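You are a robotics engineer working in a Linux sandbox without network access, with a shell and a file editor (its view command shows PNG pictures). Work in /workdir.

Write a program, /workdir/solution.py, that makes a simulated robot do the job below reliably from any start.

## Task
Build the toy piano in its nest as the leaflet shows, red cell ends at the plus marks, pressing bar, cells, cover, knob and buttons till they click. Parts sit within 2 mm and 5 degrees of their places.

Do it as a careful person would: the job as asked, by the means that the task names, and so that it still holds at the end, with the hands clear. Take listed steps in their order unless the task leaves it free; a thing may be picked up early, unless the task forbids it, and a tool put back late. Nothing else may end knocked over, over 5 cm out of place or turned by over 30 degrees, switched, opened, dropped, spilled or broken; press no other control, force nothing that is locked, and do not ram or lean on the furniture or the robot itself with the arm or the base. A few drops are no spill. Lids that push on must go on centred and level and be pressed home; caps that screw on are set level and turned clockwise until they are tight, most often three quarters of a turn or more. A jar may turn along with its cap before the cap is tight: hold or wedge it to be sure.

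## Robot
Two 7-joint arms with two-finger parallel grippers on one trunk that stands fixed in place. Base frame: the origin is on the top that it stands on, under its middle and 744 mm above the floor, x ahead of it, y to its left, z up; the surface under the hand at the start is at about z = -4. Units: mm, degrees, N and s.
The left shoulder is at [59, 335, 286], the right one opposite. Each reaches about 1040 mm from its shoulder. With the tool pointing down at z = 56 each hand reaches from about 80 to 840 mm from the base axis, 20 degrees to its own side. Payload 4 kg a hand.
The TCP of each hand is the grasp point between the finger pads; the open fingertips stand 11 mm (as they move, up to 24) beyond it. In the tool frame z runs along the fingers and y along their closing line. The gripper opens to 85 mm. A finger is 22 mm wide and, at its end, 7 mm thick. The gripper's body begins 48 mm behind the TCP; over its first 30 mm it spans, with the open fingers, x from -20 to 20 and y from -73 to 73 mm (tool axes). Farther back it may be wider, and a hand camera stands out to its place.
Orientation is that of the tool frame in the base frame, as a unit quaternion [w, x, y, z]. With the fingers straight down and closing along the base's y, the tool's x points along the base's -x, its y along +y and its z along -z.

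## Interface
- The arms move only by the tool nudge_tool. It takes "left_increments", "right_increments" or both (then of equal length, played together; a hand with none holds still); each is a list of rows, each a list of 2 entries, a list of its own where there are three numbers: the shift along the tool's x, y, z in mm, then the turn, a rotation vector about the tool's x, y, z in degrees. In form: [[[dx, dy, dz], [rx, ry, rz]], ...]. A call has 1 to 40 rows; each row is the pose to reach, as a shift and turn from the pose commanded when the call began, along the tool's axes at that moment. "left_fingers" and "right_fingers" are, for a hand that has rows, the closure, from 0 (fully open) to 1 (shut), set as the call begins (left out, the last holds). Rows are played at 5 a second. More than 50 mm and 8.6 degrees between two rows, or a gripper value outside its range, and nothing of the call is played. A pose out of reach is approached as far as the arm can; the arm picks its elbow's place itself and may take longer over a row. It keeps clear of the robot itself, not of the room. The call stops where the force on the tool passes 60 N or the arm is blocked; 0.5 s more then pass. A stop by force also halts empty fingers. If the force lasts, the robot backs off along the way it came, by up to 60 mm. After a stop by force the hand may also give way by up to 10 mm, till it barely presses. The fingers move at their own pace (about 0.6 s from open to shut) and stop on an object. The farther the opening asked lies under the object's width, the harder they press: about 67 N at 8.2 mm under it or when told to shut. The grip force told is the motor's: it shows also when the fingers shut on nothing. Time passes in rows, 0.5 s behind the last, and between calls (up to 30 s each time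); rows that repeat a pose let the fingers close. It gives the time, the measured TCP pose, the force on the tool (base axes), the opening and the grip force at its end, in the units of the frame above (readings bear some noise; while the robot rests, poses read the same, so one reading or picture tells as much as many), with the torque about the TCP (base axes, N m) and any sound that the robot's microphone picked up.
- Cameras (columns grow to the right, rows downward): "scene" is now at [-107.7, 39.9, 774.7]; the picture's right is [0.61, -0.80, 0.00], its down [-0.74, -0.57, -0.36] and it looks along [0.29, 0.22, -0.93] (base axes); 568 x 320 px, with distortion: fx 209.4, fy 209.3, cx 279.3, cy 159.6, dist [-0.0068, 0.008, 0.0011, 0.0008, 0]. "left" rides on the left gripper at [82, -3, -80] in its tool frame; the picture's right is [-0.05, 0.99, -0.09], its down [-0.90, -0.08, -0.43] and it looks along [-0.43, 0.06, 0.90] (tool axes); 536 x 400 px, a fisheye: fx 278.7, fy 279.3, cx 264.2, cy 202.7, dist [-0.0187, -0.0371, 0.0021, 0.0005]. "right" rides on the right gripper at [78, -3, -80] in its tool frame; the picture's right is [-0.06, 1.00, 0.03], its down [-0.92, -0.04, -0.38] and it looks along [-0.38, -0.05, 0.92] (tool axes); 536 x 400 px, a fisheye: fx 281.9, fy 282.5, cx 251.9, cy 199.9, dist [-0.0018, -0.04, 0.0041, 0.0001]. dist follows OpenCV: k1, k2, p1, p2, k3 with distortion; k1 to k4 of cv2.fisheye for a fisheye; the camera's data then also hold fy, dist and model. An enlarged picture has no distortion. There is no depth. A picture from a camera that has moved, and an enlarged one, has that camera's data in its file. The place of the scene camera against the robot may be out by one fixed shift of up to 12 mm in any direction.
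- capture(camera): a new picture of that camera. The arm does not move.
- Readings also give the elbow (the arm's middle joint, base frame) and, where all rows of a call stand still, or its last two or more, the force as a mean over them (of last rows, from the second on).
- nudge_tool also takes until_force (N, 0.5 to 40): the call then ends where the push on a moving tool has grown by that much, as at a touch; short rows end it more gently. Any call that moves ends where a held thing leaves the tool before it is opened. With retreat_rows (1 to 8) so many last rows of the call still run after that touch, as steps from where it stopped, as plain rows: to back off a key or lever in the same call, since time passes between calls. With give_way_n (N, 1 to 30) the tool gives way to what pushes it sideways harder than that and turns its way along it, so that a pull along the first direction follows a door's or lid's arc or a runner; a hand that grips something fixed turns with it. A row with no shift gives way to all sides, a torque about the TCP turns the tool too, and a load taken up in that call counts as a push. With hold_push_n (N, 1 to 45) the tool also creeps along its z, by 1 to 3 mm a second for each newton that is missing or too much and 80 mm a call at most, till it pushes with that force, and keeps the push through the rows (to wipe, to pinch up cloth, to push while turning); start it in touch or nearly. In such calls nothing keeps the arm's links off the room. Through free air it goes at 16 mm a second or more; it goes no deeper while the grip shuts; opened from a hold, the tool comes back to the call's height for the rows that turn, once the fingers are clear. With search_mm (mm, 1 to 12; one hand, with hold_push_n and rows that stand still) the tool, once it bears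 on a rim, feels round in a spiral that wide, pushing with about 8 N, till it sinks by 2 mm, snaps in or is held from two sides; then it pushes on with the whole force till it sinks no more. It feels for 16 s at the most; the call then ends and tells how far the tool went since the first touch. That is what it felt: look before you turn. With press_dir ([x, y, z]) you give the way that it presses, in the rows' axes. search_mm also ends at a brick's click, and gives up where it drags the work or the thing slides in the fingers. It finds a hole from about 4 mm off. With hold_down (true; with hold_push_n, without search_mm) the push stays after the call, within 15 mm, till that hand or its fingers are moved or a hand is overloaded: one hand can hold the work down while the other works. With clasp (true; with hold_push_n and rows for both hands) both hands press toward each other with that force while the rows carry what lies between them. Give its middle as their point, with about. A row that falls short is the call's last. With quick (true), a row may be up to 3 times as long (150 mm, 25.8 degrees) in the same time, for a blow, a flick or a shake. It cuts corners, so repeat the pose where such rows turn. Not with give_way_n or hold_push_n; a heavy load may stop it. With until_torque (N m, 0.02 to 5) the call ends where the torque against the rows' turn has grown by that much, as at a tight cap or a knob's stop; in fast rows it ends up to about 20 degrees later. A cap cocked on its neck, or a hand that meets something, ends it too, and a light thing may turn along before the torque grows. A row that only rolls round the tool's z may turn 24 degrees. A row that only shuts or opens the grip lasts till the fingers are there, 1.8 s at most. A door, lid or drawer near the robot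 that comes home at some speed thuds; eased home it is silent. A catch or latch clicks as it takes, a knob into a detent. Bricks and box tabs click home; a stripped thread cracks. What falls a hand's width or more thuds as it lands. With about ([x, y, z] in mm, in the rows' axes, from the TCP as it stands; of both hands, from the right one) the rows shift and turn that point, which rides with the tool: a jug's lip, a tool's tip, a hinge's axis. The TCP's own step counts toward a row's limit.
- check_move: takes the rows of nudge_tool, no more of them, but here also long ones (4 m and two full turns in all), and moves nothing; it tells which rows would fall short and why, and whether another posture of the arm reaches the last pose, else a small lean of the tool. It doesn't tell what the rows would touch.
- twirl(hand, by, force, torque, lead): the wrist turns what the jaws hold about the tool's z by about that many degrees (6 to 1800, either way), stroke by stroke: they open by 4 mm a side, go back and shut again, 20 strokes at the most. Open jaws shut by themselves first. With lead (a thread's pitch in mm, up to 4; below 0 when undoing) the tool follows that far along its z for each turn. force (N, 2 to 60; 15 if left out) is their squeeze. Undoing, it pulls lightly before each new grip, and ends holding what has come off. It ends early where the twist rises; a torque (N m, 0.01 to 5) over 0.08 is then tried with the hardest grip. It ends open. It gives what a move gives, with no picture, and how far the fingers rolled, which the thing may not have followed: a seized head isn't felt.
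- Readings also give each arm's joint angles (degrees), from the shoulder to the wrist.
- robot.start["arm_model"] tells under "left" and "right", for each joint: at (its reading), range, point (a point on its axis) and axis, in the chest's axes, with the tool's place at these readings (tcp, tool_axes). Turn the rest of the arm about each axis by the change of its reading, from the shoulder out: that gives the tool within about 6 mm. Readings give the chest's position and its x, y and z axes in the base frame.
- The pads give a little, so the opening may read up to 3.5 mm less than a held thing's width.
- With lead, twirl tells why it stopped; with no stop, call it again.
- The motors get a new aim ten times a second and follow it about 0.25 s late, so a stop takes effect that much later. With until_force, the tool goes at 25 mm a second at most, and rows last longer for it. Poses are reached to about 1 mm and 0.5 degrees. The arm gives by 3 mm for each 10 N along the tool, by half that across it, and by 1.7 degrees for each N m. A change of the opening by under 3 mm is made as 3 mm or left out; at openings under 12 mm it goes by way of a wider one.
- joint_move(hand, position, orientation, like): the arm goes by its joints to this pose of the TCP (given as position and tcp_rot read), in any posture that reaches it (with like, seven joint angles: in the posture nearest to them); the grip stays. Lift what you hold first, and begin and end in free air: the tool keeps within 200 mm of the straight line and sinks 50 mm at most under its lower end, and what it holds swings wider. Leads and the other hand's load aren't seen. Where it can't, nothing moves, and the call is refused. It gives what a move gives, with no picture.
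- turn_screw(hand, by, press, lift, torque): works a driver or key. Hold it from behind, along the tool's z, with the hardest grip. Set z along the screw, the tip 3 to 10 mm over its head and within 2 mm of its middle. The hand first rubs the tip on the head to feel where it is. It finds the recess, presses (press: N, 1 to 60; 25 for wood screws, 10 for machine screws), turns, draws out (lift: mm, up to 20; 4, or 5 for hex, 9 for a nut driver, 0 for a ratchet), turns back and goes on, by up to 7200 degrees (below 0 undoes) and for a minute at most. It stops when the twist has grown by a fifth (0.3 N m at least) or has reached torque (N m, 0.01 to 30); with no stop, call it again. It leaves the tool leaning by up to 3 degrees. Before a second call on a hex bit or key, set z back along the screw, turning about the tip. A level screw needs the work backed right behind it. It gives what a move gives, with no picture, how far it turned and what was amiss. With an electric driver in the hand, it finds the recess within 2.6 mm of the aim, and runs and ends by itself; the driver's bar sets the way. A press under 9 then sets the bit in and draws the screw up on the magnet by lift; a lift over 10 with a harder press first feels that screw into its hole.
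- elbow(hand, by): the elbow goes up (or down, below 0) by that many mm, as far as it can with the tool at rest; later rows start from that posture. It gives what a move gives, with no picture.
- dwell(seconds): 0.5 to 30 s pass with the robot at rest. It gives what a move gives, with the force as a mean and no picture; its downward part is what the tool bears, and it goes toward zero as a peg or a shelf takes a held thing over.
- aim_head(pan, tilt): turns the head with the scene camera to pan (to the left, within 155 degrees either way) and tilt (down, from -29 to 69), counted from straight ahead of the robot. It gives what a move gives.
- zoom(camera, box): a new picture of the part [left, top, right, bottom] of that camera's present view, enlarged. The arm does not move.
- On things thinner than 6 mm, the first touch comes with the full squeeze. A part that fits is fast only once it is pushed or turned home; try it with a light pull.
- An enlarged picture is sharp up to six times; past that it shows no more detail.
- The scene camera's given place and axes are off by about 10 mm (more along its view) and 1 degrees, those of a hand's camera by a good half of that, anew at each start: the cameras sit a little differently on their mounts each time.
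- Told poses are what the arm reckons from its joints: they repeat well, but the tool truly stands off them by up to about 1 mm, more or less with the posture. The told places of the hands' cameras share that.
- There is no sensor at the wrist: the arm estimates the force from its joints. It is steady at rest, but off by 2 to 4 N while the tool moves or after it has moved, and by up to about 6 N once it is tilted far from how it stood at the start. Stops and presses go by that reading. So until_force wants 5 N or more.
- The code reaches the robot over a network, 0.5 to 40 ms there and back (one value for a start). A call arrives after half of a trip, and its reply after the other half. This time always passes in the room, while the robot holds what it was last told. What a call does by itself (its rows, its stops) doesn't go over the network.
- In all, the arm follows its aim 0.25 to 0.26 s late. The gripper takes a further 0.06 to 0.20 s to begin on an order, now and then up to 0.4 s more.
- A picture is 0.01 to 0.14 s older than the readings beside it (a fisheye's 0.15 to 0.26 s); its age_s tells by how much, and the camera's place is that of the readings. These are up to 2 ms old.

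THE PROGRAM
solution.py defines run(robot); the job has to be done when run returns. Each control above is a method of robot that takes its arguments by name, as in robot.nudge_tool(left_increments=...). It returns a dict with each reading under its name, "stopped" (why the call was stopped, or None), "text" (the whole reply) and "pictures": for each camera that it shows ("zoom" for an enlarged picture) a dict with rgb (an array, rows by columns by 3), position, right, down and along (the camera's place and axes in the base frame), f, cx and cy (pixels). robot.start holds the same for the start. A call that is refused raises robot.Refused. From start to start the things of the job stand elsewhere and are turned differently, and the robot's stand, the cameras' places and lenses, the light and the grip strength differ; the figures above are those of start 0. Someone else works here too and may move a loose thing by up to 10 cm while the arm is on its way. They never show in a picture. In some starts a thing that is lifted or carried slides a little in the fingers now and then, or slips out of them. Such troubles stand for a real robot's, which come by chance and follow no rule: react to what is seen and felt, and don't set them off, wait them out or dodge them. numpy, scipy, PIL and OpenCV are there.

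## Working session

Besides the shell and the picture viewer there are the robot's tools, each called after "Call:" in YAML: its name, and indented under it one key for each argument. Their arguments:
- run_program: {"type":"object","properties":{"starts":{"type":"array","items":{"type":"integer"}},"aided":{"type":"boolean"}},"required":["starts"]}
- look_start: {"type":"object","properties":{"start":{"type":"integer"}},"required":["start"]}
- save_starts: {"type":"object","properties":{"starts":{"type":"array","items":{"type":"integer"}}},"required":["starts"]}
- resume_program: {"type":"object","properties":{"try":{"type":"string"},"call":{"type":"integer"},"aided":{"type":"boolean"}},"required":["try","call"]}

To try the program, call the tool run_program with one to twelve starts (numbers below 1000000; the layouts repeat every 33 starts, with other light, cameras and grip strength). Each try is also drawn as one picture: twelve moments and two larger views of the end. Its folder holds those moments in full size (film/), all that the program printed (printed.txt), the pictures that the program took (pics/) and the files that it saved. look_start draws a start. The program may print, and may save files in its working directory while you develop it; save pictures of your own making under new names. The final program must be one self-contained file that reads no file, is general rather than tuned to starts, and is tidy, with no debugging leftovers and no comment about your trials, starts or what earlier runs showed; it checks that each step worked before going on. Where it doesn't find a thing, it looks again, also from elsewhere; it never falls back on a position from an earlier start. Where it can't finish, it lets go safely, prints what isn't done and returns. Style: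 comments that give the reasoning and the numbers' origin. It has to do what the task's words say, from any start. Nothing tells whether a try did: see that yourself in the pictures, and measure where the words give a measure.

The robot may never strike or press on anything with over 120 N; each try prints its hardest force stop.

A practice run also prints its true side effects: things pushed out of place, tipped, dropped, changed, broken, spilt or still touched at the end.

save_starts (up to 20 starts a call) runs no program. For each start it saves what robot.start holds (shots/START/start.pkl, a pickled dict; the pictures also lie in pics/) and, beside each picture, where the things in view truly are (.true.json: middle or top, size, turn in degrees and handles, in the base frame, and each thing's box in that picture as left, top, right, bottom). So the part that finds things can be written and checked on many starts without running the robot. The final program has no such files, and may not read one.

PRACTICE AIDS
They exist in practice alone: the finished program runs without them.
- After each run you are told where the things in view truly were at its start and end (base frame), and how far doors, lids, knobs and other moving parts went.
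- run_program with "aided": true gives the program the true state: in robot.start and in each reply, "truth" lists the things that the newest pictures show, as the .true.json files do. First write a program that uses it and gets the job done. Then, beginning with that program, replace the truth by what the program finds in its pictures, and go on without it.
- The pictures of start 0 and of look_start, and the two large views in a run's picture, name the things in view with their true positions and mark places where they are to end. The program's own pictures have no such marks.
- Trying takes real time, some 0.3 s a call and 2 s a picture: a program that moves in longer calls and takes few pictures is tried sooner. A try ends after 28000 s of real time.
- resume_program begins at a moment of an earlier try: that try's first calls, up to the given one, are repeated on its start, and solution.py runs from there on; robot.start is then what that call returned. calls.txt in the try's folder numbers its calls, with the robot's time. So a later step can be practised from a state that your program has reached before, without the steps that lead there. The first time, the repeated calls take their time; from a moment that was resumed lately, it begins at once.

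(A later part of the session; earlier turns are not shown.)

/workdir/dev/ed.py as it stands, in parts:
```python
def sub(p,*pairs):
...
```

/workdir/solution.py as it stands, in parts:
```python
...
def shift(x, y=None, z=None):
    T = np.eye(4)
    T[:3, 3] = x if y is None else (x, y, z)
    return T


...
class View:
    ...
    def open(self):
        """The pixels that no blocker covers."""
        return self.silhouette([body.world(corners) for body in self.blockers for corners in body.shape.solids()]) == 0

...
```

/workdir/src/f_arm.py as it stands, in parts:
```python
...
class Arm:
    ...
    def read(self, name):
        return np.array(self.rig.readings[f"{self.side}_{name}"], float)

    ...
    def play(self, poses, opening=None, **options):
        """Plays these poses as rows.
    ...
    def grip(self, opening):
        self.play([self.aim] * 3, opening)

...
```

```bash
cd /workdir; sed -n 1,140p src/f_arm.py
```

```text
# ---------------------------------------------------------------------------
# The arms: what they reach, what they must keep clear of, and how they move and look.
# ---------------------------------------------------------------------------
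WIDE = 85.2                     # the opening read with the fingers fully open
DOWN = np.diag([1.0, -1, -1, 1])


class Setback(Exception):
    """A step did not work out; the text says what was seen or felt."""


class Lost(Exception):
    """A step cannot be done at all."""


def hand_pose(heading, tilt):
    """The tool with its camera toward the heading and the fingers leaning that way by tilt."""
    return turn(Z * heading) @ turn(Y * -tilt) @ DOWN


def raised(T, height):
    """The tool moved up by that much, in the plane of its pads."""
    return shift(unit(Z - T[:3, 1] * T[2, 1]) * height) @ T


def zyz(R):
    return np.degrees([np.arctan2(R[1, 2], R[0, 2]), np.arccos(np.clip(R[2, 2], -1, 1)),
                       np.arctan2(R[2, 1], -R[2, 0])])


def straight(A, B, step):
    """Poses from A (left out) to B, at most step mm and a sixth of that in degrees apart."""
    distance, angle = gap(A, B)
    count = int(max(distance, angle * 6) / step) + 1
    return [blend(A, B, (i + 1) / count) for i in range(count)]


class Rig:
    """The robot with its newest readings."""

    def __init__(self, robot):
        self.robot = robot
        self.readings = dict(robot.start)
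        self.clicked = False

    def call(self, name, **arguments):
        try:
            reply = getattr(self.robot, name)(**arguments)
        except self.robot.Refused as refusal:
            raise Setback(f"{name} was refused: {refusal}") from None
        self.readings.update(reply)
        # A catch snaps as it takes and pops as it lets go again, so the last of these sounds counts.
        for sound in re.findall("snap|click|pop", str(reply.get("heard"))):
            self.clicked = sound != "pop"
        return reply


@dataclass
class Room:
    """The table's height, the middle of the leaflet's foot, and the robot's own columns (x, y, radius)."""
    table: float
    leaflet: np.ndarray
    columns: list
    tallest: float = 50.0       # the cover with its handle, while it lies on the table

    def allow_for(self, body):
        self.tallest = max(self.tallest, body.world(body.shape.corners())[:, 2].max() - self.table)

    def clearance(self, balls):
        """The least gap between these balls (x, y, z, radius) and what stands up from the table."""
        x, y, z = apply(inv(self.leaflet), balls[:, :3]).T
        # The sheet is 420 mm wide, stands 265 high and leans back by 30 degrees against the wall;
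        # another kit's leaflet stands in line with it on the right. A window sill juts out just above the wrist's height.
        beside = np.minimum(np.abs(x) - 212, 630 - x)
        gaps = [np.maximum.reduce([beside, z - 275, 0.5 * z - 0.866 * y]), 170 - y, np.maximum(140 - y, 280 - z)]
        gaps += [np.hypot(balls[:, 0] - a, balls[:, 1] - b) - r for a, b, r in self.columns]
        return float(np.min(np.array(gaps) - balls[:, 3]))


class Arm:
    def __init__(self, rig, side):
        self.rig, self.side = rig, side
        self.sign = 1 if side == "left" else -1
        model = rig.readings["arm_model"][side]
        points = np.vstack([model["point"], model["tcp"]]) + rig.readings["chest position"]
        self.shoulder = np.append(points[0, :2], points[1, 2])
        self.upper, self.fore, self.hand = np.linalg.norm(points[3::2] - points[1:-1:2], axis=1)
        self.lens = rig.readings["pictures"][side]
        self.told_mount = inv(self.pose) @ camera_pose(self.lens)
        self.correction = np.eye(4)     # from the camera's told pose to its true one
        self.load = None                # the held part, in the tool frame
        self.droop = 0.0                # how far its ends hang down
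        self.aim, self.aim_readings = self.pose, 1      # the pose commanded, and how many readings tell it
        self.room = self.other = None
        self.parked = False

    def read(self, name):
        return np.array(self.rig.readings[f"{self.side}_{name}"], float)

    @property
    def pose(self):
        T = shift(self.read("position"))
        T[:3, :3] = Rotation.from_quat(np.roll(self.read("tcp_rot"), -1)).as_matrix()
        return T

    @property
    def opening(self):
        return float(np.clip(self.read("opening"), 0, WIDE))

    @property
    def holding(self):
        """Empty fingers bear no force, unless they have shut on each other."""
        return self.read("grip_force") > 1 and self.opening > 0.6

    @property
    def mount(self):
        return self.told_mount @ self.correction

    # Reach ---------------------------------------------------------------
    def wrist(self, T):
        return T[:3, 3] - self.hand * T[:3, 2] - self.shoulder

    def bend(self, T):
        squares = np.sum(self.wrist(T) ** 2) - self.upper ** 2 - self.fore ** 2
        return np.degrees(np.arccos(np.clip(squares / (2 * self.upper * self.fore), -1, 1)))

    def joints_for(self, T, swivel):
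        """Shoulder and wrist are ball joints, so the elbow's swivel from straight up fixes all seven angles."""
        line, bend = unit(self.wrist(T)), self.bend(T)
        out = turn(line * swivel)[:3, :3] @ unit(Z - line * line[2])
        upper = unit(line * (self.upper + self.fore * np.cos(np.radians(bend)))
                     + out * self.fore * np.sin(np.radians(bend)))
        hinge = np.cross(out, line)
        frame = np.column_stack([np.cross(hinge, upper), hinge, upper])
        first = zyz(frame)
        if abs(first[2]) > 90:
            first = first * (1, -1, 1) + (180, 0, 180)
        last = zyz((frame @ turn(Y * bend)[:3, :3]).T @ T[:3, :3]) + (0, 0, 180)
        return wrap(np.r_[first * (-self.sign, 1, self.sign), bend, last * (self.sign, 1, self.sign)])
```

```bash
cd /workdir; sed -n 235,345p src/f_arm.py; diff -r dev/src_v5 src
```

```text
        wanted = min(12, room_for([A]) - 1, room_for([B]) - 1)
        tried = [(-np.inf, [])]
        pairs = itertools.product(asides(A, self.read("joint angles")[6]), asides(B, roll))
        for (_, room_a, out, a), (_, room_b, back, b) in sorted(pairs, key=lambda pair: pair[0][0] + pair[1][0]):
            if min(room_a, room_b) > max(room for room, _ in tried):
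                between = self.sweep(a, b)
                tried.append((min(room_a, room_b, room_for(between)), out[1:] + between + back[-2::-1]))
            if tried[-1][0] >= wanted:
                break
        room, poses = max(tried, key=lambda pair: pair[0])
        if room < min(wanted, -5):
            raise Setback(f"the {self.side} hand has no free way")
        return poses

    # Moves ---------------------------------------------------------------
    def rows(self, poses):
        back = inv(self.aim)
        return {f"{self.side}_increments": [[(back @ T)[:3, 3].tolist(), rotvec(back @ T).tolist()] for T in poses]}

    def play(self, poses, opening=None, **options):
        """Plays these poses as rows.

        Rows count from the pose commanded, which is not told. The joints stick and slip around it
        by up to 0.6 mm at the tool, so it is taken as the mean of the readings since the last long move.
        """
        options.update(self.rows(straight(self.aim, poses[0], 49) + poses[1:]))
        if opening is not None:
            options[f"{self.side}_fingers"] = float(np.clip(1 - opening / WIDE, 0, 1))
        reply = self.rig.call("nudge_tool", **options)
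        distance, angle = gap(self.aim, poses[-1])
        kept = distance < 100 and angle < 10 and self.near(poses[-1], 2) and not reply["stopped"]
        self.aim_readings = min(self.aim_readings + 1, 8) if kept else 1
        self.aim = blend(poses[-1], self.pose, 1 / self.aim_readings)
        if self.load is not None and not self.holding:
            raise Setback("it slipped out of the fingers")
        return reply

    def grip(self, opening):
        self.play([self.aim] * 3, opening)

    def close_on(self, width, squeeze):
        self.grip(max(0.0, width - squeeze) if width > 12 else 0.0)
        # The pads give, so the opening reads up to 3.5 mm low.
        if not (self.read("grip_force") > 5 and max(width - 4.5, 0.6) < self.opening < width + 3):
            raise Setback(f"the fingers closed to {self.opening:.1f} mm with {self.read('grip_force'):.0f} N "
                          f"on a part {width:.1f} mm wide")

    def move(self, T, step=25, opening=None, **options):
        """A straight move. The repeated rows let the arm come to rest before a picture, which is 0.26 s old."""
        return self.play(straight(self.aim, T, step) + [T] * 2, opening, **options)

    def feel(self, T, step=5):
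        """A slow move that ends at a touch; gives how far short it ended."""
        if "out of reach" in self.move(T, step, until_force=8)["text"] and not self.near(T, 3):
            raise Setback(f"the {self.side} hand fell short")
        return gap(self.pose, T)[0]

    def press(self, force, aside=0 * X, **options):
        """Pushes straight down with that force, and moves the aim that far aside meanwhile."""
        poses = [shift(aside * min(row / 3, 1)) @ self.aim for row in range(1, 7)]
        return self.play(poses, hold_push_n=force, press_dir=(-self.aim[2, :3]).tolist(), **options)

    def together(self, way, apart=0, **options):
        """Both hands go that way, and each so far away from the other."""
        out = unit((self.pose - self.other.pose)[:3, 3]) * apart
        own, others = ([shift(step * min(row / 8, 1)) @ arm.aim for row in range(1, 11)]
                       for arm, step in ((self, way + out), (self.other, way - out)))
        self.play(own, **self.other.rows(others), **options)
        self.aim, self.other.aim = self.pose, self.other.pose

    def press_till_click(self, most):
        """Pushes harder step by step, with that many newtons at most, and then lightly again.

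        A stretched arm bends under the load, and would drive the tool up to 9 mm aside, which cocks
        the part or slides off it. So each step takes back the drift and the side force (0.2 mm a
        newton) that the last one left, and half as much again for what it will bring. Past 5 mm
        in all, the elbow lags so far that the arm counts as blocked, and relaxes.
        """
        start, rest = self.pose, self.read("ft_force")
        taken_back = 0 * X
        for force in (15, 25, 35, 45):
            drift = ((self.pose - start)[:3, 3] - 0.2 * (self.read("ft_force") - rest)) * (1, 1, 0)
            if self.rig.clicked or force > most + 8 or np.linalg.norm(drift) > 6:
                break
            before, taken_back = taken_back, taken_back + 1.5 * drift
            taken_back *= 5 / max(np.linalg.norm(taken_back), 5)
            if self.press(min(force, most), before - taken_back)["stopped"] and not self.rig.clicked:
                taken_back = 0 * X
                self.press(min(force, most))
        if not self.rig.clicked and most > 45 and self.read("ft_force")[2] > 40:
            # The stiffest catches take 42 N, and the force read may be 4 N off: 2 mm more give some 5 N more.
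            self.move(shift(Z * -2) @ self.aim, 0.5)
        if self.read("ft_force")[2] > 14:
            self.press(8, taken_back)

    def ease(self):
        """Takes most of a push off, but not all, so as not to pull; the arm gives by 0.3 mm a newton."""
        for _ in range(3):
            if self.read("ft_force")[2] > 14:
                self.move(shift(Z * 0.3 * (self.read("ft_force")[2] - 6)) @ self.aim)

    def release(self, spare):
        """Opens by that much, and draws the fingers up along their pads. Openings under 12 mm would overshoot."""
        self.load = None
        self.ease()
        # As a push ends, the hand rises by 1 mm, and fingers that are slow to open would pull the part out of its catch.
        self.play([shift(Z * -1.5 * self.rig.clicked) @ self.aim] * 5, max(self.opening + spare, 12.5))
        self.play(straight(self.aim, raised(self.aim, 28), 8))

    def travel(self, T, opening=None):
        """Goes to that pose, or as near above it as is clear of things, with the other arm out of the way."""
diff -r dev/src_v5/a_geom.py src/a_geom.py
13a14
> import re
diff -r dev/src_v5/f_arm.py src/f_arm.py
52c52,54
<         self.clicked |= any(sound in str(reply.get("heard")) for sound in ("snap", "click"))
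---
>         # A catch snaps as it takes and pops as it lets go again, so the last of these sounds counts.
>         for sound in re.findall("snap|click|pop", str(reply.get("heard"))):
>             self.clicked = sound != "pop"
338c340,341
<         self.grip(max(self.opening + spare, 12.5))
---
>         # As a push ends, the hand rises by 1 mm, and fingers that are slow to open would pull the part out of its catch.
>         self.play([shift(Z * -1.5 * self.rig.clicked) @ self.aim] * 5, max(self.opening + spare, 12.5))
```

```bash
cd /workdir; python3 - <<'E'
exec(open('/workdir/dev/ed.py').read())
sub('f_arm.py', """        # As a push ends, the hand rises by 1 mm, and fingers that are slow to open would pull the part out of its catch.
        self.play([shift(Z * -1.5 * self.rig.clicked) @ self.aim] * 5, max(self.opening + spare, 12.5))
""", """        opening = max(self.opening + spare, 12.5)
        # Fingers that still hold a part in its catch would lift the whole piano out of the nest.
        for _ in range(3):
            self.grip(opening)
            if not self.holding:
                break
""")
E
./build.sh; python3 -c "import ast;ast.parse(open('solution.py').read())"; cat src/l_job.py
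```

```text
2953 solution.py
# ---------------------------------------------------------------------------
# The job.
# ---------------------------------------------------------------------------
def from_side(wanted):
    """The cost of a camera's place, for a look from that direction."""
    return lambda arm, T, direction: np.linalg.norm(direction - wanted) + arm.effort(T) / 150


class Job:
    def __init__(self, rig, arms):
        self.rig, self.arms = rig, arms
        base = base_from_head(self.rig)
        columns = [(*arm.shoulder[:2], 63) for arm in self.arms] + [(-45, 0, 63)]
        self.room = Room(-4, base.pose @ shift(0, 235, -FLOOR_HEIGHT), columns)
        for arm, other in zip(self.arms, self.arms[::-1]):
            arm.room, arm.other = self.room, other
        # The arm that has the base at the handier distance measures it; the other one then only its own camera.
        first = min(self.arms, key=lambda arm: abs(np.linalg.norm((base.pose[:3, 3] - arm.shoulder)[:2]) - 400))
        base, redness = calibrate(first, base, (40, 40, 12, 5, 0.06), 3)
        self.room.table = base.pose[2, 3] - FLOOR_HEIGHT
        self.room.leaflet = base.pose @ shift(0, 243, -FLOOR_HEIGHT)
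        base, more = calibrate(first.other, base, (0.7, 0.7, 0.7, 0.1, 0.001), 2)
        sheet, hues = read_leaflet(self.arms)
        self.room.leaflet = flat(*sheet.pose[:2, 3], self.room.table, yaw_of(base.pose))
        self.parts = parts_list(hues, redness + more)
        self.piano = base       # the base with all that is built in so far
        self.table = Table(self.arms, base, self.parts)

    def seat(self, part, piano=None):
        piano = piano or self.piano
        pose = piano.pose @ part.seat
        pose[:3, 3] = piano.world(part.seat[:3, 3])
        return Body(part.kind.laid, pose, piano.scale)

    # Looking and planning ------------------------------------------------
    def look_from(self, body, cost):
        """A picture of the body from the cheapest place, by cost(arm, pose, the direction toward the camera)."""
        size = body.size
        places = [(arm, T, unit((T @ arm.mount)[:3, 3] - body.middle)) for arm in self.arms
                  for T in arm.outlooks(body.middle, 185 + 0.35 * size, 4 + size / 17)]
        places.sort(key=lambda place: cost(*place))
        # Where there is no way to one place, there is mostly none to its neighbours.
        for arm, T, _ in places[:2] + places[3::4]:
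            with suppress(Setback):
                arm.travel(T, WIDE)
                return arm, arm.look(around(body.middle, size / 2 + 35))
        raise Setback("no camera can get over it")

    def settle(self, part, guess, arm, view, found):
        """Takes the best of what was found for the part, or notes that it is not at the guessed place."""
        refuted = self.table.refuted[part.looks]

        def least(body):
            """Out of all attitudes, some will match half of the edges of nearly anything.

            Once it has been sought in vain a few times, a poorer match has to do. A tray's rim makes
            a poor match for a long part; but those do not roll, and are not moved by over 100 mm.
            """
            far = np.interp(apart(body, part.body), (120, 300), (0.11 * (part.kind is BAR), 0.25))
            return (0.33 if not part.astray else 0.33 + far if part.kind.long else 0.57) - 0.04 * min(len(refuted), 3)

        found = [body for body in found if body.score > least(body) and self.table.loose(part, body) and self.table.could_be(part, body)]
        part.located = bool(found)
        if not found:
            refuted.append(guess)
            if not part.astray and (part.kind.long or len(refuted) > 2):
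                # It may have been knocked over, and then looks that sought it upright count for nothing.
                part.astray = True
                refuted.clear()
            self.table.look_about(arm, guess)
            raise Setback("it is not where it was thought to be")
        part.body = max(found, key=lambda body: body.score - apart(body, guess) / 300)
        self.table.note(view, part.body.middle, part.kind.size / 2)
        self.table.forget(part.body)

    def inspect(self, part, rough):
        """Looks at an upright part from above, with the hand that is likely to take it, turned about as it will be then."""
        kind = part.kind
        carry = best_carry(*(holds(self.arms, kind, kind.grips, body, TAKE_GAP) for body in (rough, self.seat(part))), part.failures)

        # A lamp's reflection can wash out a glossy top, so each look after a miss is from another side.
        misses = len(self.table.refuted[part.looks])
        sight = turn(X * 14 * min(misses, 1)) @ turn(Z * 137 * misses)

        def cost(arm, T, direction):
            likely = carry.manner and arm is carry.manner.arm
            return tilt_of(sight @ toward(direction)) + (gap(T, rough.pose @ carry.take)[1] / 12 if likely else arm.effort(T) / 4 + 20)

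        arm, view = self.look_from(rough, cost)
        found = spot(view, part, self.room.table, rough.scale, rough.middle, 30, [replace(rough, score=1.0)])
        self.settle(part, rough, arm, view, found)
        if kind is BAR:
            return [view, self.look_across(part, view)]
        part.body = best_fit(kind, part.body, [view], freedom(kind, 3, 5, 8), widths=(2, 1.2, 0.6, 0.3, 0.2))
        return [view]

    def look_across(self, part, above):
        """From above, the plain bar hardly shows how high its ends are, and one of them may have come off its rail."""
        across = turn(Z * yaw_of(part.body.pose))[:3, 1]
        _, view = self.look_from(part.body, from_side(unit(Z - 0.55 * across * np.sign(across @ self.piano.pose[:3, 1]))))
        part.body = racked_bar(part.body, [above, view], self.room.table)
        return view

    def examine(self, part, rough):
        """Looks at a part that may lie anyhow, from above and from both sides."""
        across = rough.pose[:3, 0 if part.kind is KEY else 1] * (1, 1, 0)
        views = []
        for wanted in (unit(Z + 0.55 * unit(across)), unit(Z - 0.55 * unit(across)), Z):
            arm, view = self.look_from(rough, from_side(wanted))
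            views.insert(0, view)
        self.settle(part, rough, arm, view, [fallen(views, part, rough, self.piano)])
        return views

    def plan(self, part, views):
        """The next carry, and the free spot where it ends if the seat is easier to get to from there."""
        kind, body = part.kind, part.body
        near, piano = part.bumps + self.table.neighbours(body), None
        if covers(self.piano, body, 20) and not kind.long:
            # In there, each millimetre counts. Found in the same pictures, part and piano share their errors.
            piano = fit(self.piano, views, (1, 1, 0.5, 0, 0, 0, 0), [body])
        else:
            near.append(self.piano)
        grips = kind.grips + (roomy_grips(kind.grips[0], body, near) if part.astray and kind in (BOARD, BAR) else [])

        def hindrance(T, *openings):
            """The fingers may stop a little short. On the piano, its model tells what is in the way better than a picture or a bump.

            The edges seen beside it, or beside a long part, are mostly those of the nest and the rack, which are low.
            """
            crowd = np.sqrt(sum(crowding(raised(T, 1 + len(openings) / 2), opening, near) for opening in openings))
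            if covers(self.piano, body, -15):
                return crowd * (3 if piano else 12)
            return crowd * 12 + min(clutter(views[0], body, T, max(openings)), 30 if piano and part.astray or kind.size > 150 else 200)

        def hindrance_at_start(T, width, opening):
            return hindrance(T, opening) + (max(tightness(T, width, piano), tightness(T, opening, piano)) if piano else 0)

        start = {}
        if tilt_of(body.pose) < 25:
            start = holds(self.arms, kind, grips, body, TAKE_GAP, hindrance_at_start)
            start = {manner: (cost + part.slip_cost(manner.tilt), grasp) for manner, (cost, grasp) in start.items()}
        # Beside the speaker's ring, a finger's link would pass over the wall by a hair's breadth only.
        sag = shift(Z * -2.5 * (kind is SPEAKER))
        end = holds(self.arms, kind, grips, self.seat(part).carried(shift(Z * kind.drop)), LEAVE_GAP,
                    lambda T, width, opening: 40 * np.sqrt(crowding(sag @ T, opening, [self.piano])))
        direct = best_carry(start, end, part.failures)
        options = [(direct.cost, direct, None)]
        least = [min((cost for cost, _ in ways.values()), default=np.inf) for ways in (start, end)]
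        # Each detour makes the next one dearer, the more so for a long part, which mostly goes back to its rack.
        # The thin board is hard to get off the bare table, so it goes there only as a last resort.
        detour = DETOUR * (1 + part.detours * (3 if kind.long else 1))
        if direct.cost > sum(least) + detour and (kind is not BOARD or direct.cost > 400):
            for pose in itertools.islice(self.table.free_spots(part, np.eye(4)), 0, 200, 5):
                there = holds(self.arms, kind, grips, replace(body, pose=pose), TAKE_GAP)
                first, second = best_carry(start, there, part.failures), best_carry(there, end, part.failures)
                options.append((first.cost + second.cost + detour, first, pose))
                if options[-1][0] < sum(least) + detour + 8:
                    break
        if part.astray or not start:
            pinches = between_fins(kind.pinches, body, self.piano) if kind.long and covers(self.piano, body) else kind.pinches
            pinch = best_pinch(self.arms, part, pinches, hindrance, piano)
            options.append((pinch.cost + detour + least[1], pinch, None))
        x, y, z = apply(inv(self.room.leaflet), body.middle)
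        # A poor match may be the rack's rim, and the rack must stay where it is.
        if kind is BAR and abs(x) < 212 and y > -25 and body.score > 0.3:
            # While an end is still on its rail, one hand mostly gets it.
            cost = sum(beyond_end(arm, body)[0] for arm in self.arms) / 2 + 200 * (z > 9 and not part.failures)
            options.append((cost + 100 * part.failures.count(CLASP), Carry(cost, CLASP, None, None), None))
        cost, carry, pose = min(options, key=lambda option: option[0])
        if cost == np.inf:
            raise Setback("no hand can get at it")
        return carry, pose

    # Taking --------------------------------------------------------------
    def take(self, part, carry, views):
        arm, grip, kind, body = carry.manner.arm, carry.manner.grip, part.kind, part.body
        T, width = body.pose_at(grip.place[0]) @ carry.take, grip.width * body.scale
        arm.travel(raised(T, 45), width + carry.spare)
        if arm.feel(raised(T, grip.depth + 16)) > 4:
            raise Setback("the hand met something above it")
        # This last picture, at a slant, gives the height, and shows whether the part is still there.
        views = views + [arm.look(body.world(body.shape.corners() * 1.1 + np.sign(body.shape.corners()) * 10))]
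        body = fit(sighted(body, views[0]), views, (1, 1, 6, 0, 0, 0, 0), search=(0, 0, span(9, 0.5), 0, 0, 0, 0))
        body = best_fit(kind, centred(body), views, freedom(kind, 1, 1, 3), [self.piano])
        if not part.astray:
            # From above alone, a part that leans on something may seem to lean the other way.
            level = replace(body, pose=flat(*body.pose[:3, 3], yaw_of(body.pose)))
            spread = np.multiply(freedom(kind, 2, 5, min(1000 / kind.size, 15))[:6], (1, 1, 1, 1, 1, 0.3))
            body = second_opinion(kind, body, level, spread, views, freedom(kind, 1, 1, 3), [self.piano])
        body = fit(body, views[-1:], freedom(kind, 0.7, 0.2, 0.3), [self.piano], widths=(0.8, 0.5, 0.3, 0.2))
        if body.score < (0.45 if part.astray else 0.6):
            raise Setback("it does not lie as it was seen")
        part.body = body
        if part.home is None:
            part.home = flat(*body.pose[:3, 3], yaw_of(body.pose))
        T = body.pose_at(grip.place[0]) @ carry.take
        if arm.clearance(T) < -10:
            raise Setback("the hand has no room to take it that way")
        # The lower finger of a leaning hand meets the table early.
        sunk = self.room.table - apply(T, finger_points(arm.opening))[:, 2].min()
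        slack = max(grip.slack, (3.5 + kind.long) * part.astray, sunk + 2)
        if arm.feel(raised(T, grip.depth + 5)) > 3 or arm.feel(T, 3) > slack:
            part.bumps.append(Body(fingertip_marks(arm.opening), arm.pose))
            raise Setback("the fingers met something beside it")
        if arm.pose[2, 3] > T[2, 3] + 0.7:
            # Pressed on what it lies on with 10 to 15 N, the pads do not ride up over a thin part.
            arm.move(shift(Z * (-4 if kind is BOARD else -2.5)) @ arm.aim)
        try:
            arm.close_on(width, kind.squeeze)
        finally:
            if arm.opening > width + 3:
                part.bumps.append(Body(fingertip_marks(arm.opening), raised(arm.pose, 5)))
        # The pads centre it and square it up; what else the hand was off by stays.
        off = inv(T) @ arm.pose
        off = shift(off[:3, 3] * (1, 0, 1)) @ turn(rotvec(off) * Y)
        arm.load, arm.droop = Body(kind.laid, inv(carry.leave @ off), body.scale), kind.droop

    def try_lift(self, part, arm):
        """Lifts a part off the piano by 9 mm, and lets go again if that comes along: the fingers may have got one of its walls too."""
        grasp = arm.pose
        arm.ease()
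        arm.move(shift(Z * 9) @ arm.aim, 3)
        load = arm.load.carried(arm.pose)
        piano = replace(self.piano, pivot=inv(self.piano.pose) @ shift(load.middle))
        refit = partial(fit, piano, [arm.look(around(load.middle, 60))], others=[load], widths=(0.8, 0.5))
        stayed = refit((0.5, 0.5, 0.3, 0, 0, 0, 0))
        risen = refit((1, 1, 5, 2, 2, 0, 0), search=(span(1.5, 0.5), span(1.5, 0.5), np.arange(12), span(4, 1), span(4, 1), 0, 0))
        if risen.score > max(stayed.score + 0.05, 0.6) and (risen.pose @ risen.pivot)[2, 3] > load.middle[2] + 4:
            arm.feel(grasp, 3)
            arm.release(LEAVE_GAP)
            part.dropped = True
            raise Setback("the piano comes up with it")

    def caught(self, part):
        """Whether it is a cell that has fallen with its middle in a seat, where the catch holds it however it is turned."""
        x, y, z = self.piano.local(part.body.middle)
        return part.kind is CELL and z < 17.5 and np.hypot(np.subtract(CELL_X, x), y - 41).min() < 4

    def cocked(self, part):
        """Whether it is a cell that lies in its own seat the right way round, but with one end up."""
        off = inv(self.seat(part).pose) @ part.body.pose
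        return part.kind is CELL and np.linalg.norm(off[:3, 3]) < 7 and off[0, 0] > 0.9 and abs(off[1, 0]) < 0.1

    def pull_out(self, arm):
< truncated lines 246-256 >
...3 or helper.feel(shift(Z * -6) @ U, 2) < 2:
                raise Setback("the other hand does not bear on the key bar")
            helper.press(35, hold_down=True)
            arm.move(shift(Z * 20) @ arm.aim, 1)
            if not arm.holding or arm.read("ft_force")[2] < -10:
                arm.release(LEAVE_GAP)
                raise Setback("the catch does not let go of it")
            arm.load = load
        finally:
            helper.ease()
            helper.move(helper.aim @ shift(Z * -90), 12)

    def hand_over(self, kind, giver, T, pinch, grasp):
        """The other hand takes the part in the air, from its top side."""
        taker, width = giver.other, pinch.width * giver.load.scale
        giver.travel(T)
        U = giver.pose @ giver.load.pose @ grasp
        taker.parked = False
        taker.fly(U @ shift(Z * -90), width + MEET_GAP)
        try:
            if taker.feel(U) > 3:
                raise Setback("the hands do not get close enough to each other")
            taker.close_on(width, kind.squeeze)
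            taker.load, taker.droop, giver.load = replace(giver.load, pose=inv(grasp)), 2 * kind.droop, None
        finally:
            free = giver if taker.load else taker
            free.grip(free.opening + MEET_GAP)
            free.move(free.aim @ shift(Z * -90), 12)

    def lift_out(self, part):
        """No finger fits behind a bar that lies at the leaflet's foot. So both hands clasp its ends, and put it back on its rack."""
        (left, right), body = self.arms, part.body
        poses = [beyond_end(arm, body)[1] for arm in self.arms]
        up = Z * max(0, self.room.table + BAR.rest - body.world(body.shape.corners())[:, 2].min())
        forward = self.room.leaflet[:3, 1] * -45
        right.park()
        for arm, T in zip(self.arms, poses):
            arm.parked = False
            arm.fly(T, 0)
            if arm.feel(shift(Z * 15) @ T) > 3 or arm.feel(T, 3) > 4:
                raise Setback("the fingers met something beyond its end")
        clasp = partial(left.together, hold_push_n=12, clasp=True)
        try:
            clasp(0 * Z)
            if abs(gap(left.pose, right.pose)[0] - (244 * body.scale + 20)) > 13:
                raise Setback("the hands do not get hold of its ends")
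            for way in (up + Z * 5, forward, Z * -4):
                clasp(way)
                part.body = part.body.carried(shift(way))
            part.astray, part.bumps, part.failures = True, [], []
        finally:
            left.together(0 * Z, apart=18)
            left.together(Z * 30)

    # Setting down --------------------------------------------------------
    def set_aside(self, part, arm, pose):
        T = pose @ inv(arm.load.pose)
        arm.travel(T)
        if arm.feel(shift(Z * 12) @ T) > 3:
            raise Setback("something is in the way on the free spot")
        arm.feel(shift(Z * -6) @ T, 2)
        part.body, part.bumps = replace(arm.load, pose=pose), []
        part.astray |= part.kind.long
        arm.release(TAKE_GAP)

    def put_down(self, part, arm):
        """Sets the held part on a free spot: upright if the grasp allows, else as it lay."""
        attitude = np.eye(4) if stands_up(inv(arm.load.pose)) else turn(rotvec(turn(Z * -yaw_of(part.body.pose)) @ part.body.pose))
        spots = list(itertools.islice(self.table.free_spots(part, attitude), 300))
        costs = [arm.strain(WIDE, pose @ inv(arm.load.pose), shift(Z * 90) @ pose @ inv(arm.load.pose))
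                 + i / 10 + 200 * (part.kind is BOARD and i > 1) for i, pose in enumerate(spots)]
        if min(costs, default=np.inf) == np.inf:
            raise Setback("there is no free spot to set it down")
        self.set_aside(part, arm, spots[int(np.argmin(costs))])

    def measure(self, part, arm):
        """Finds the held part and the piano in the same pictures, so that the arm's own errors cancel; gives the seat."""
        kind, expected = part.kind, arm.load.carried(arm.pose)
        views = arm.look_over(expected) + [arm.look(around(self.seat(part).middle, 75))]
        expected = replace(expected, pivot=inv(arm.load.pose) @ shift(Z * 20))
        doubt, widths = (2, 0.5, 1, 1, 3, 0 if kind.repeat == ROUND else 1, 0), (0.8, 0.5, 0.3, 0.2)
        load = best_fit(kind, expected, views, doubt, widths=widths, search=(span(4, 0.5), 0, span(2, 0.5), 0, span(3, 0.5), 0, 0))
        # It may have slid or swung in the plane of the pads.
        load = second_opinion(kind, load, load, (6, 0, 4, 0, 8, 0), views, doubt)
        if load.score < 0.4:
            raise Setback("it does not sit in the fingers as it was taken")
        arm.load = load.carried(inv(arm.pose))
        return self.seat(part, fit(self.piano, views, (0.7, 0.7, 0.5, 0.1, 0.1, 0.15, 0), [load], widths=widths))

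    def lined_up(self, part, arm):
        """Whether the held part is right over its seat: it sinks just as well where it has slid off beside its pins."""
        seat = self.measure(part, arm)
        return part.kind.misfit(arm.load.carried(arm.pose), seat, np.inf) < 3

    def insert(self, part, arm):
        """Lowers the held part onto its pins or into its rim by feel, presses it if it should click, and lets go."""
        kind, seat = part.kind, self.seat(part)

        def target(height):
            return shift(Z * height) @ seat.pose @ inv(arm.load.pose)

        def jammed():
            return arm.pose[2, 3] > target(max(kind.drop + 1.5, kind.entry - 3.5))[2, 3]

        if kind.long:
            carry_askew(arm, target(kind.entry + 20))
        if kind in (SPEAKER, CELL) and not covers(self.piano, part.body, -20):
            carry_round(arm, target(kind.entry + 20), self.piano)
        arm.travel(target(kind.entry + 20))
        arm.move(target(kind.entry + 20), 12)
        seat = self.measure(part, arm)
        for attempt in range(3):
            arm.feel(target(kind.entry + 4))
            seat = self.measure(part, arm)
            arm.move(target(kind.entry + 2))
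            arm.feel(target(kind.drop or -1.5), 2)
            if not jammed():
                break
            if attempt:
                arm.press(10, search_mm=3)
                if self.rig.clicked or not jammed() and self.lined_up(part, arm):
                    break
            arm.ease()
            arm.feel(shift(Z * (target(kind.entry + 4) - arm.aim)[2, 3]) @ arm.aim)
        else:
            raise Setback("it jams above its seat")
        if kind.clicks:
            # Pushed harder than they squeeze, the pads would slide down the part.
            with suppress(Setback):
                arm.press_till_click(min(float(arm.read("grip_force")) + 6, 45))
        arm.release(LEAVE_GAP)

    def check_seat(self, part, arm, proud):
        """Looks whether the part lies on its seat, or up to that far above it. One picture tells the height to 2 mm."""
        seat = self.seat(part)
        self.room.allow_for(seat)
        arm.move(arm.aloft(arm.aim))
        arm.grip(70)
        views, widths = arm.look_over(seat), (0.8, 0.5, 0.3, 0.2)
        piano = fit(self.piano, views, (0.7, 0.7, 0.5, 0.1, 0.1, 0.15, 0), [seat], widths=widths)
        seat = self.seat(part, piano)
        refit = partial(best_fit, BAR) if part.kind is BAR else fit
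        part.body = refit(centred(seat), views, freedom(part.kind, 1, 1, 2), [piano],
                          search=(span(2, 0.5), span(2, 0.5), np.arange(-1, proud + 3, 0.5), 0, 0, 0, 0))
        if part.body.score < 0.6 or part.kind.misfit(part.body, seat, proud) > 3 + proud / 4:
            part.astray = True
            raise Setback("it has come to lie off its seat")

    def press_home(self, part):
        """Presses with shut fingertips on the middle of the part's top, or toward a cell's higher end, till it clicks.

        Upright, their flat ends keep it level; tilted, they bear with one corner, and may cock it.
        """
        uphill = np.clip(80 * part.body.pose[2, 0], -14, 14) * (part.kind is CELL)
        top = part.body.world((uphill, part.kind.grips[0].place[1], part.kind.shape.corners()[-1, 2]))
        options = []
        for arm, heading, tilt in itertools.product(self.arms, range(0, 360, 15), (0, 3, 10, 20, 30, 40)):
            T = shift(top) @ bearing_pose(heading, tilt)
            options.append((10 * tilt + arm.strain(0, T, shift(Z * 70) @ T) + arm.effort(T), arm, T))
        cost, arm, T = min(options, key=lambda option: option[0])
        if cost == np.inf:
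            raise Setback("no finger can get at it")
        arm.travel(shift(Z * 12) @ T, 0)
        arm.feel(shift(Z * 12) @ T)
        arm.feel(shift(Z * -4) @ T, 2)
        arm.press_till_click(50)
        arm.ease()
        arm.move(shift(Z * 25) @ arm.aim, 8)
        if not self.rig.clicked:
            if part.kind is BAR and part.astray and BAR.misfit(part.body, self.seat(part)) < 2.5:
                # It looks the same from below, and goes down just as far, but clicks only the right way up.
                part.body = turned(part.body, DOWN)
            part.astray = True
            raise Setback("it does not click")

    # One part after the other --------------------------------------------
    def advance(self, part):
        """Takes the part once, and brings it to its seat or to a better place."""
        self.table.tune(part)
        rough = part.body
        if not part.located:
            rough, part.bumps = self.table.next_sighting(part), []
            part.body = part.body or rough
        views = (self.examine if part.astray else self.inspect)(part, rough)
        if part.kind.misfit(part.body, self.seat(part), 4 * part.kind.clicks) < 2.5 and part.dropped == part.kind.clicks:
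            # What has merely fallen onto its seat is lifted and set down properly, unless a catch has hold of it.
            if part.kind.clicks:
                part.dropped = False
                self.press_home(part)
            part.seated = True
            return
        if self.cocked(part) and part.presses < 2:
            # It may click before it lies level, so it is looked at again afterwards, like one that has fallen there.
            part.presses += 1
            part.dropped = True
            return self.press_home(part)
        carry, aside = self.plan(part, views)
        part.failures.append(carry.manner)
        if carry.manner == CLASP:
            return self.lift_out(part)
        arm = carry.manner.arm
        part.dropped = self.rig.clicked = False
        self.take(part, carry, views)
        if self.caught(part):
            self.pull_out(arm)
        elif covers(self.piano, part.body, -10):
            self.try_lift(part, arm)
        part.detours += isinstance(carry.manner.grip, Pinch) or aside is not None
        if isinstance(carry.manner.grip, Pinch):
            if not stands_up(carry.leave) and (place := meeting(arm, part.kind)):
                self.hand_over(part.kind, arm, *place)
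                arm = arm.other
            self.put_down(part, arm)
        elif aside is not None:
            self.set_aside(part, arm, aside)
        else:
            self.insert(part, arm)
            if not part.kind.clicks:
                self.check_seat(part, arm, 0)
            elif not self.rig.clicked:
                self.check_seat(part, arm, 4)
                self.press_home(part)
            part.seated = True
        part.failures.pop()

    def let_go(self, part):
        """Leaves both hands empty and clear, whatever went wrong."""
        for arm in sorted(self.arms, key=lambda arm: arm.load is not None):
            if arm.load and arm.holding:
                with suppress(Setback):
                    arm.ease()
                    self.put_down(part, arm)
            if arm.load and arm.holding:
                with suppress(Setback):
                    arm.feel(shift(Z * (self.room.table - arm.aim[2, 3])) @ arm.aim, 10)
            if arm.load:
                last = arm.load.carried(arm.pose)
                part.body = Body(last.shape, flat(*last.pose[:2, 3], self.room.table + 20, yaw_of(last.pose)), last.scale)
                part.astray, part.bumps = True, []
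                part.dropped = (last.pose - self.seat(part).pose)[2, 3] > 30
            if arm.load or arm.aloft(arm.pose)[2, 3] > arm.pose[2, 3] + 10:
                arm.release(LEAVE_GAP)

    def install(self, part):
        setbacks, self.rig.clicked = 0, False
        for _ in range(16):
            try:
                self.advance(part)
            except Setback as setback:
                print(f"{part.name}: {setback}")
                with suppress(Setback):
                    self.let_go(part)
                setbacks += 1
                part.astray |= setbacks > 4
                # Pulling at a part that has clicked home would lift the piano out of its nest.
                part.seated = part.kind.clicks and self.rig.clicked and not part.dropped
            if part.seated:
                self.piano = replace(self.piano, shape=self.piano.shape.joined(part.kind.laid, part.seat[:3, 3]))
                self.room.allow_for(self.piano)
                return
        raise Lost(f"the {part.name} could not be fitted")

    def misplaced(self):
        """Of the parts that still show, the names of those that a last look does not find on their seats."""
        arm, view = self.look_from(self.piano, from_side(Z))
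        piano = fit(self.piano, [view], (2, 2, 0.5, 0, 0, 0.5, 0), search=(span(3, 0.5), span(3, 0.5), 0, 0, 0, 0, 0))
        seats = {part: self.seat(part, piano) for part in self.parts if part.kind in (KEY, COVER, KNOB, BUTTON)}
        for part, seat in seats.items():
            others = [other for other in seats.values() if other is not seat]
            body = fit(centred(seat), [arm.look(around(seat.middle, seat.size / 2))], freedom(part.kind, 1, 0, 1), others)
            if body.score < 0.55 or part.kind.misfit(body, seat) > 2:
                yield part.name

    def build(self):
        while self.table.unseen.mean() > 0.1 and self.table.survey(1):
            pass
        try:
            for part in self.parts:
                self.install(part)
            doubtful = ", ".join(self.misplaced())
            print(f"All parts are fitted, but these do not look right: {doubtful}." if doubtful else "The piano is built.")
        except Setback as setback:
            print(f"All parts are fitted, but there was no last look: {setback}.")
        except Lost as loss:
            print(f"Stopped, as {loss}. Not fitted: {', '.join(part.name for part in self.parts if not part.seated)}.")
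        for arm in self.arms:
            with suppress(Setback):
                arm.park()


def run(robot):
    rig = Rig(robot)
    arms = [Arm(rig, side) for side in ("left", "right")]
    for _ in range(3):
        try:
            return Job(rig, arms).build()
        except Setback as setback:
            print(f"Setting up: {setback}")
    print("Nothing is built.")
```

```bash
cd /workdir; grep -n "def release" -A14 solution.py; wc -l solution.py; cp solution.py dev/final_v5.py; rm -rf dev/src_v7; cp -r src dev/src_v7
```

```text
1240:    def release(self, spare):
1241-        """Opens by that much, and draws the fingers up along their pads. Openings under 12 mm would overshoot."""
1242-        self.load = None
1243-        self.ease()
1244-        opening = max(self.opening + spare, 12.5)
1245-        # Fingers that still hold a part in its catch would lift the whole piano out of the nest.
1246-        for _ in range(3):
1247-            self.grip(opening)
1248-            if not self.holding:
1249-                break
1250-        self.play(straight(self.aim, raised(self.aim, 28), 8))
1251-
1252-    def travel(self, T, opening=None):
1253-        """Goes to that pose, or as near above it as is clear of things, with the other arm out of the way."""
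1254-        self.other.park()
2953 solution.py
```

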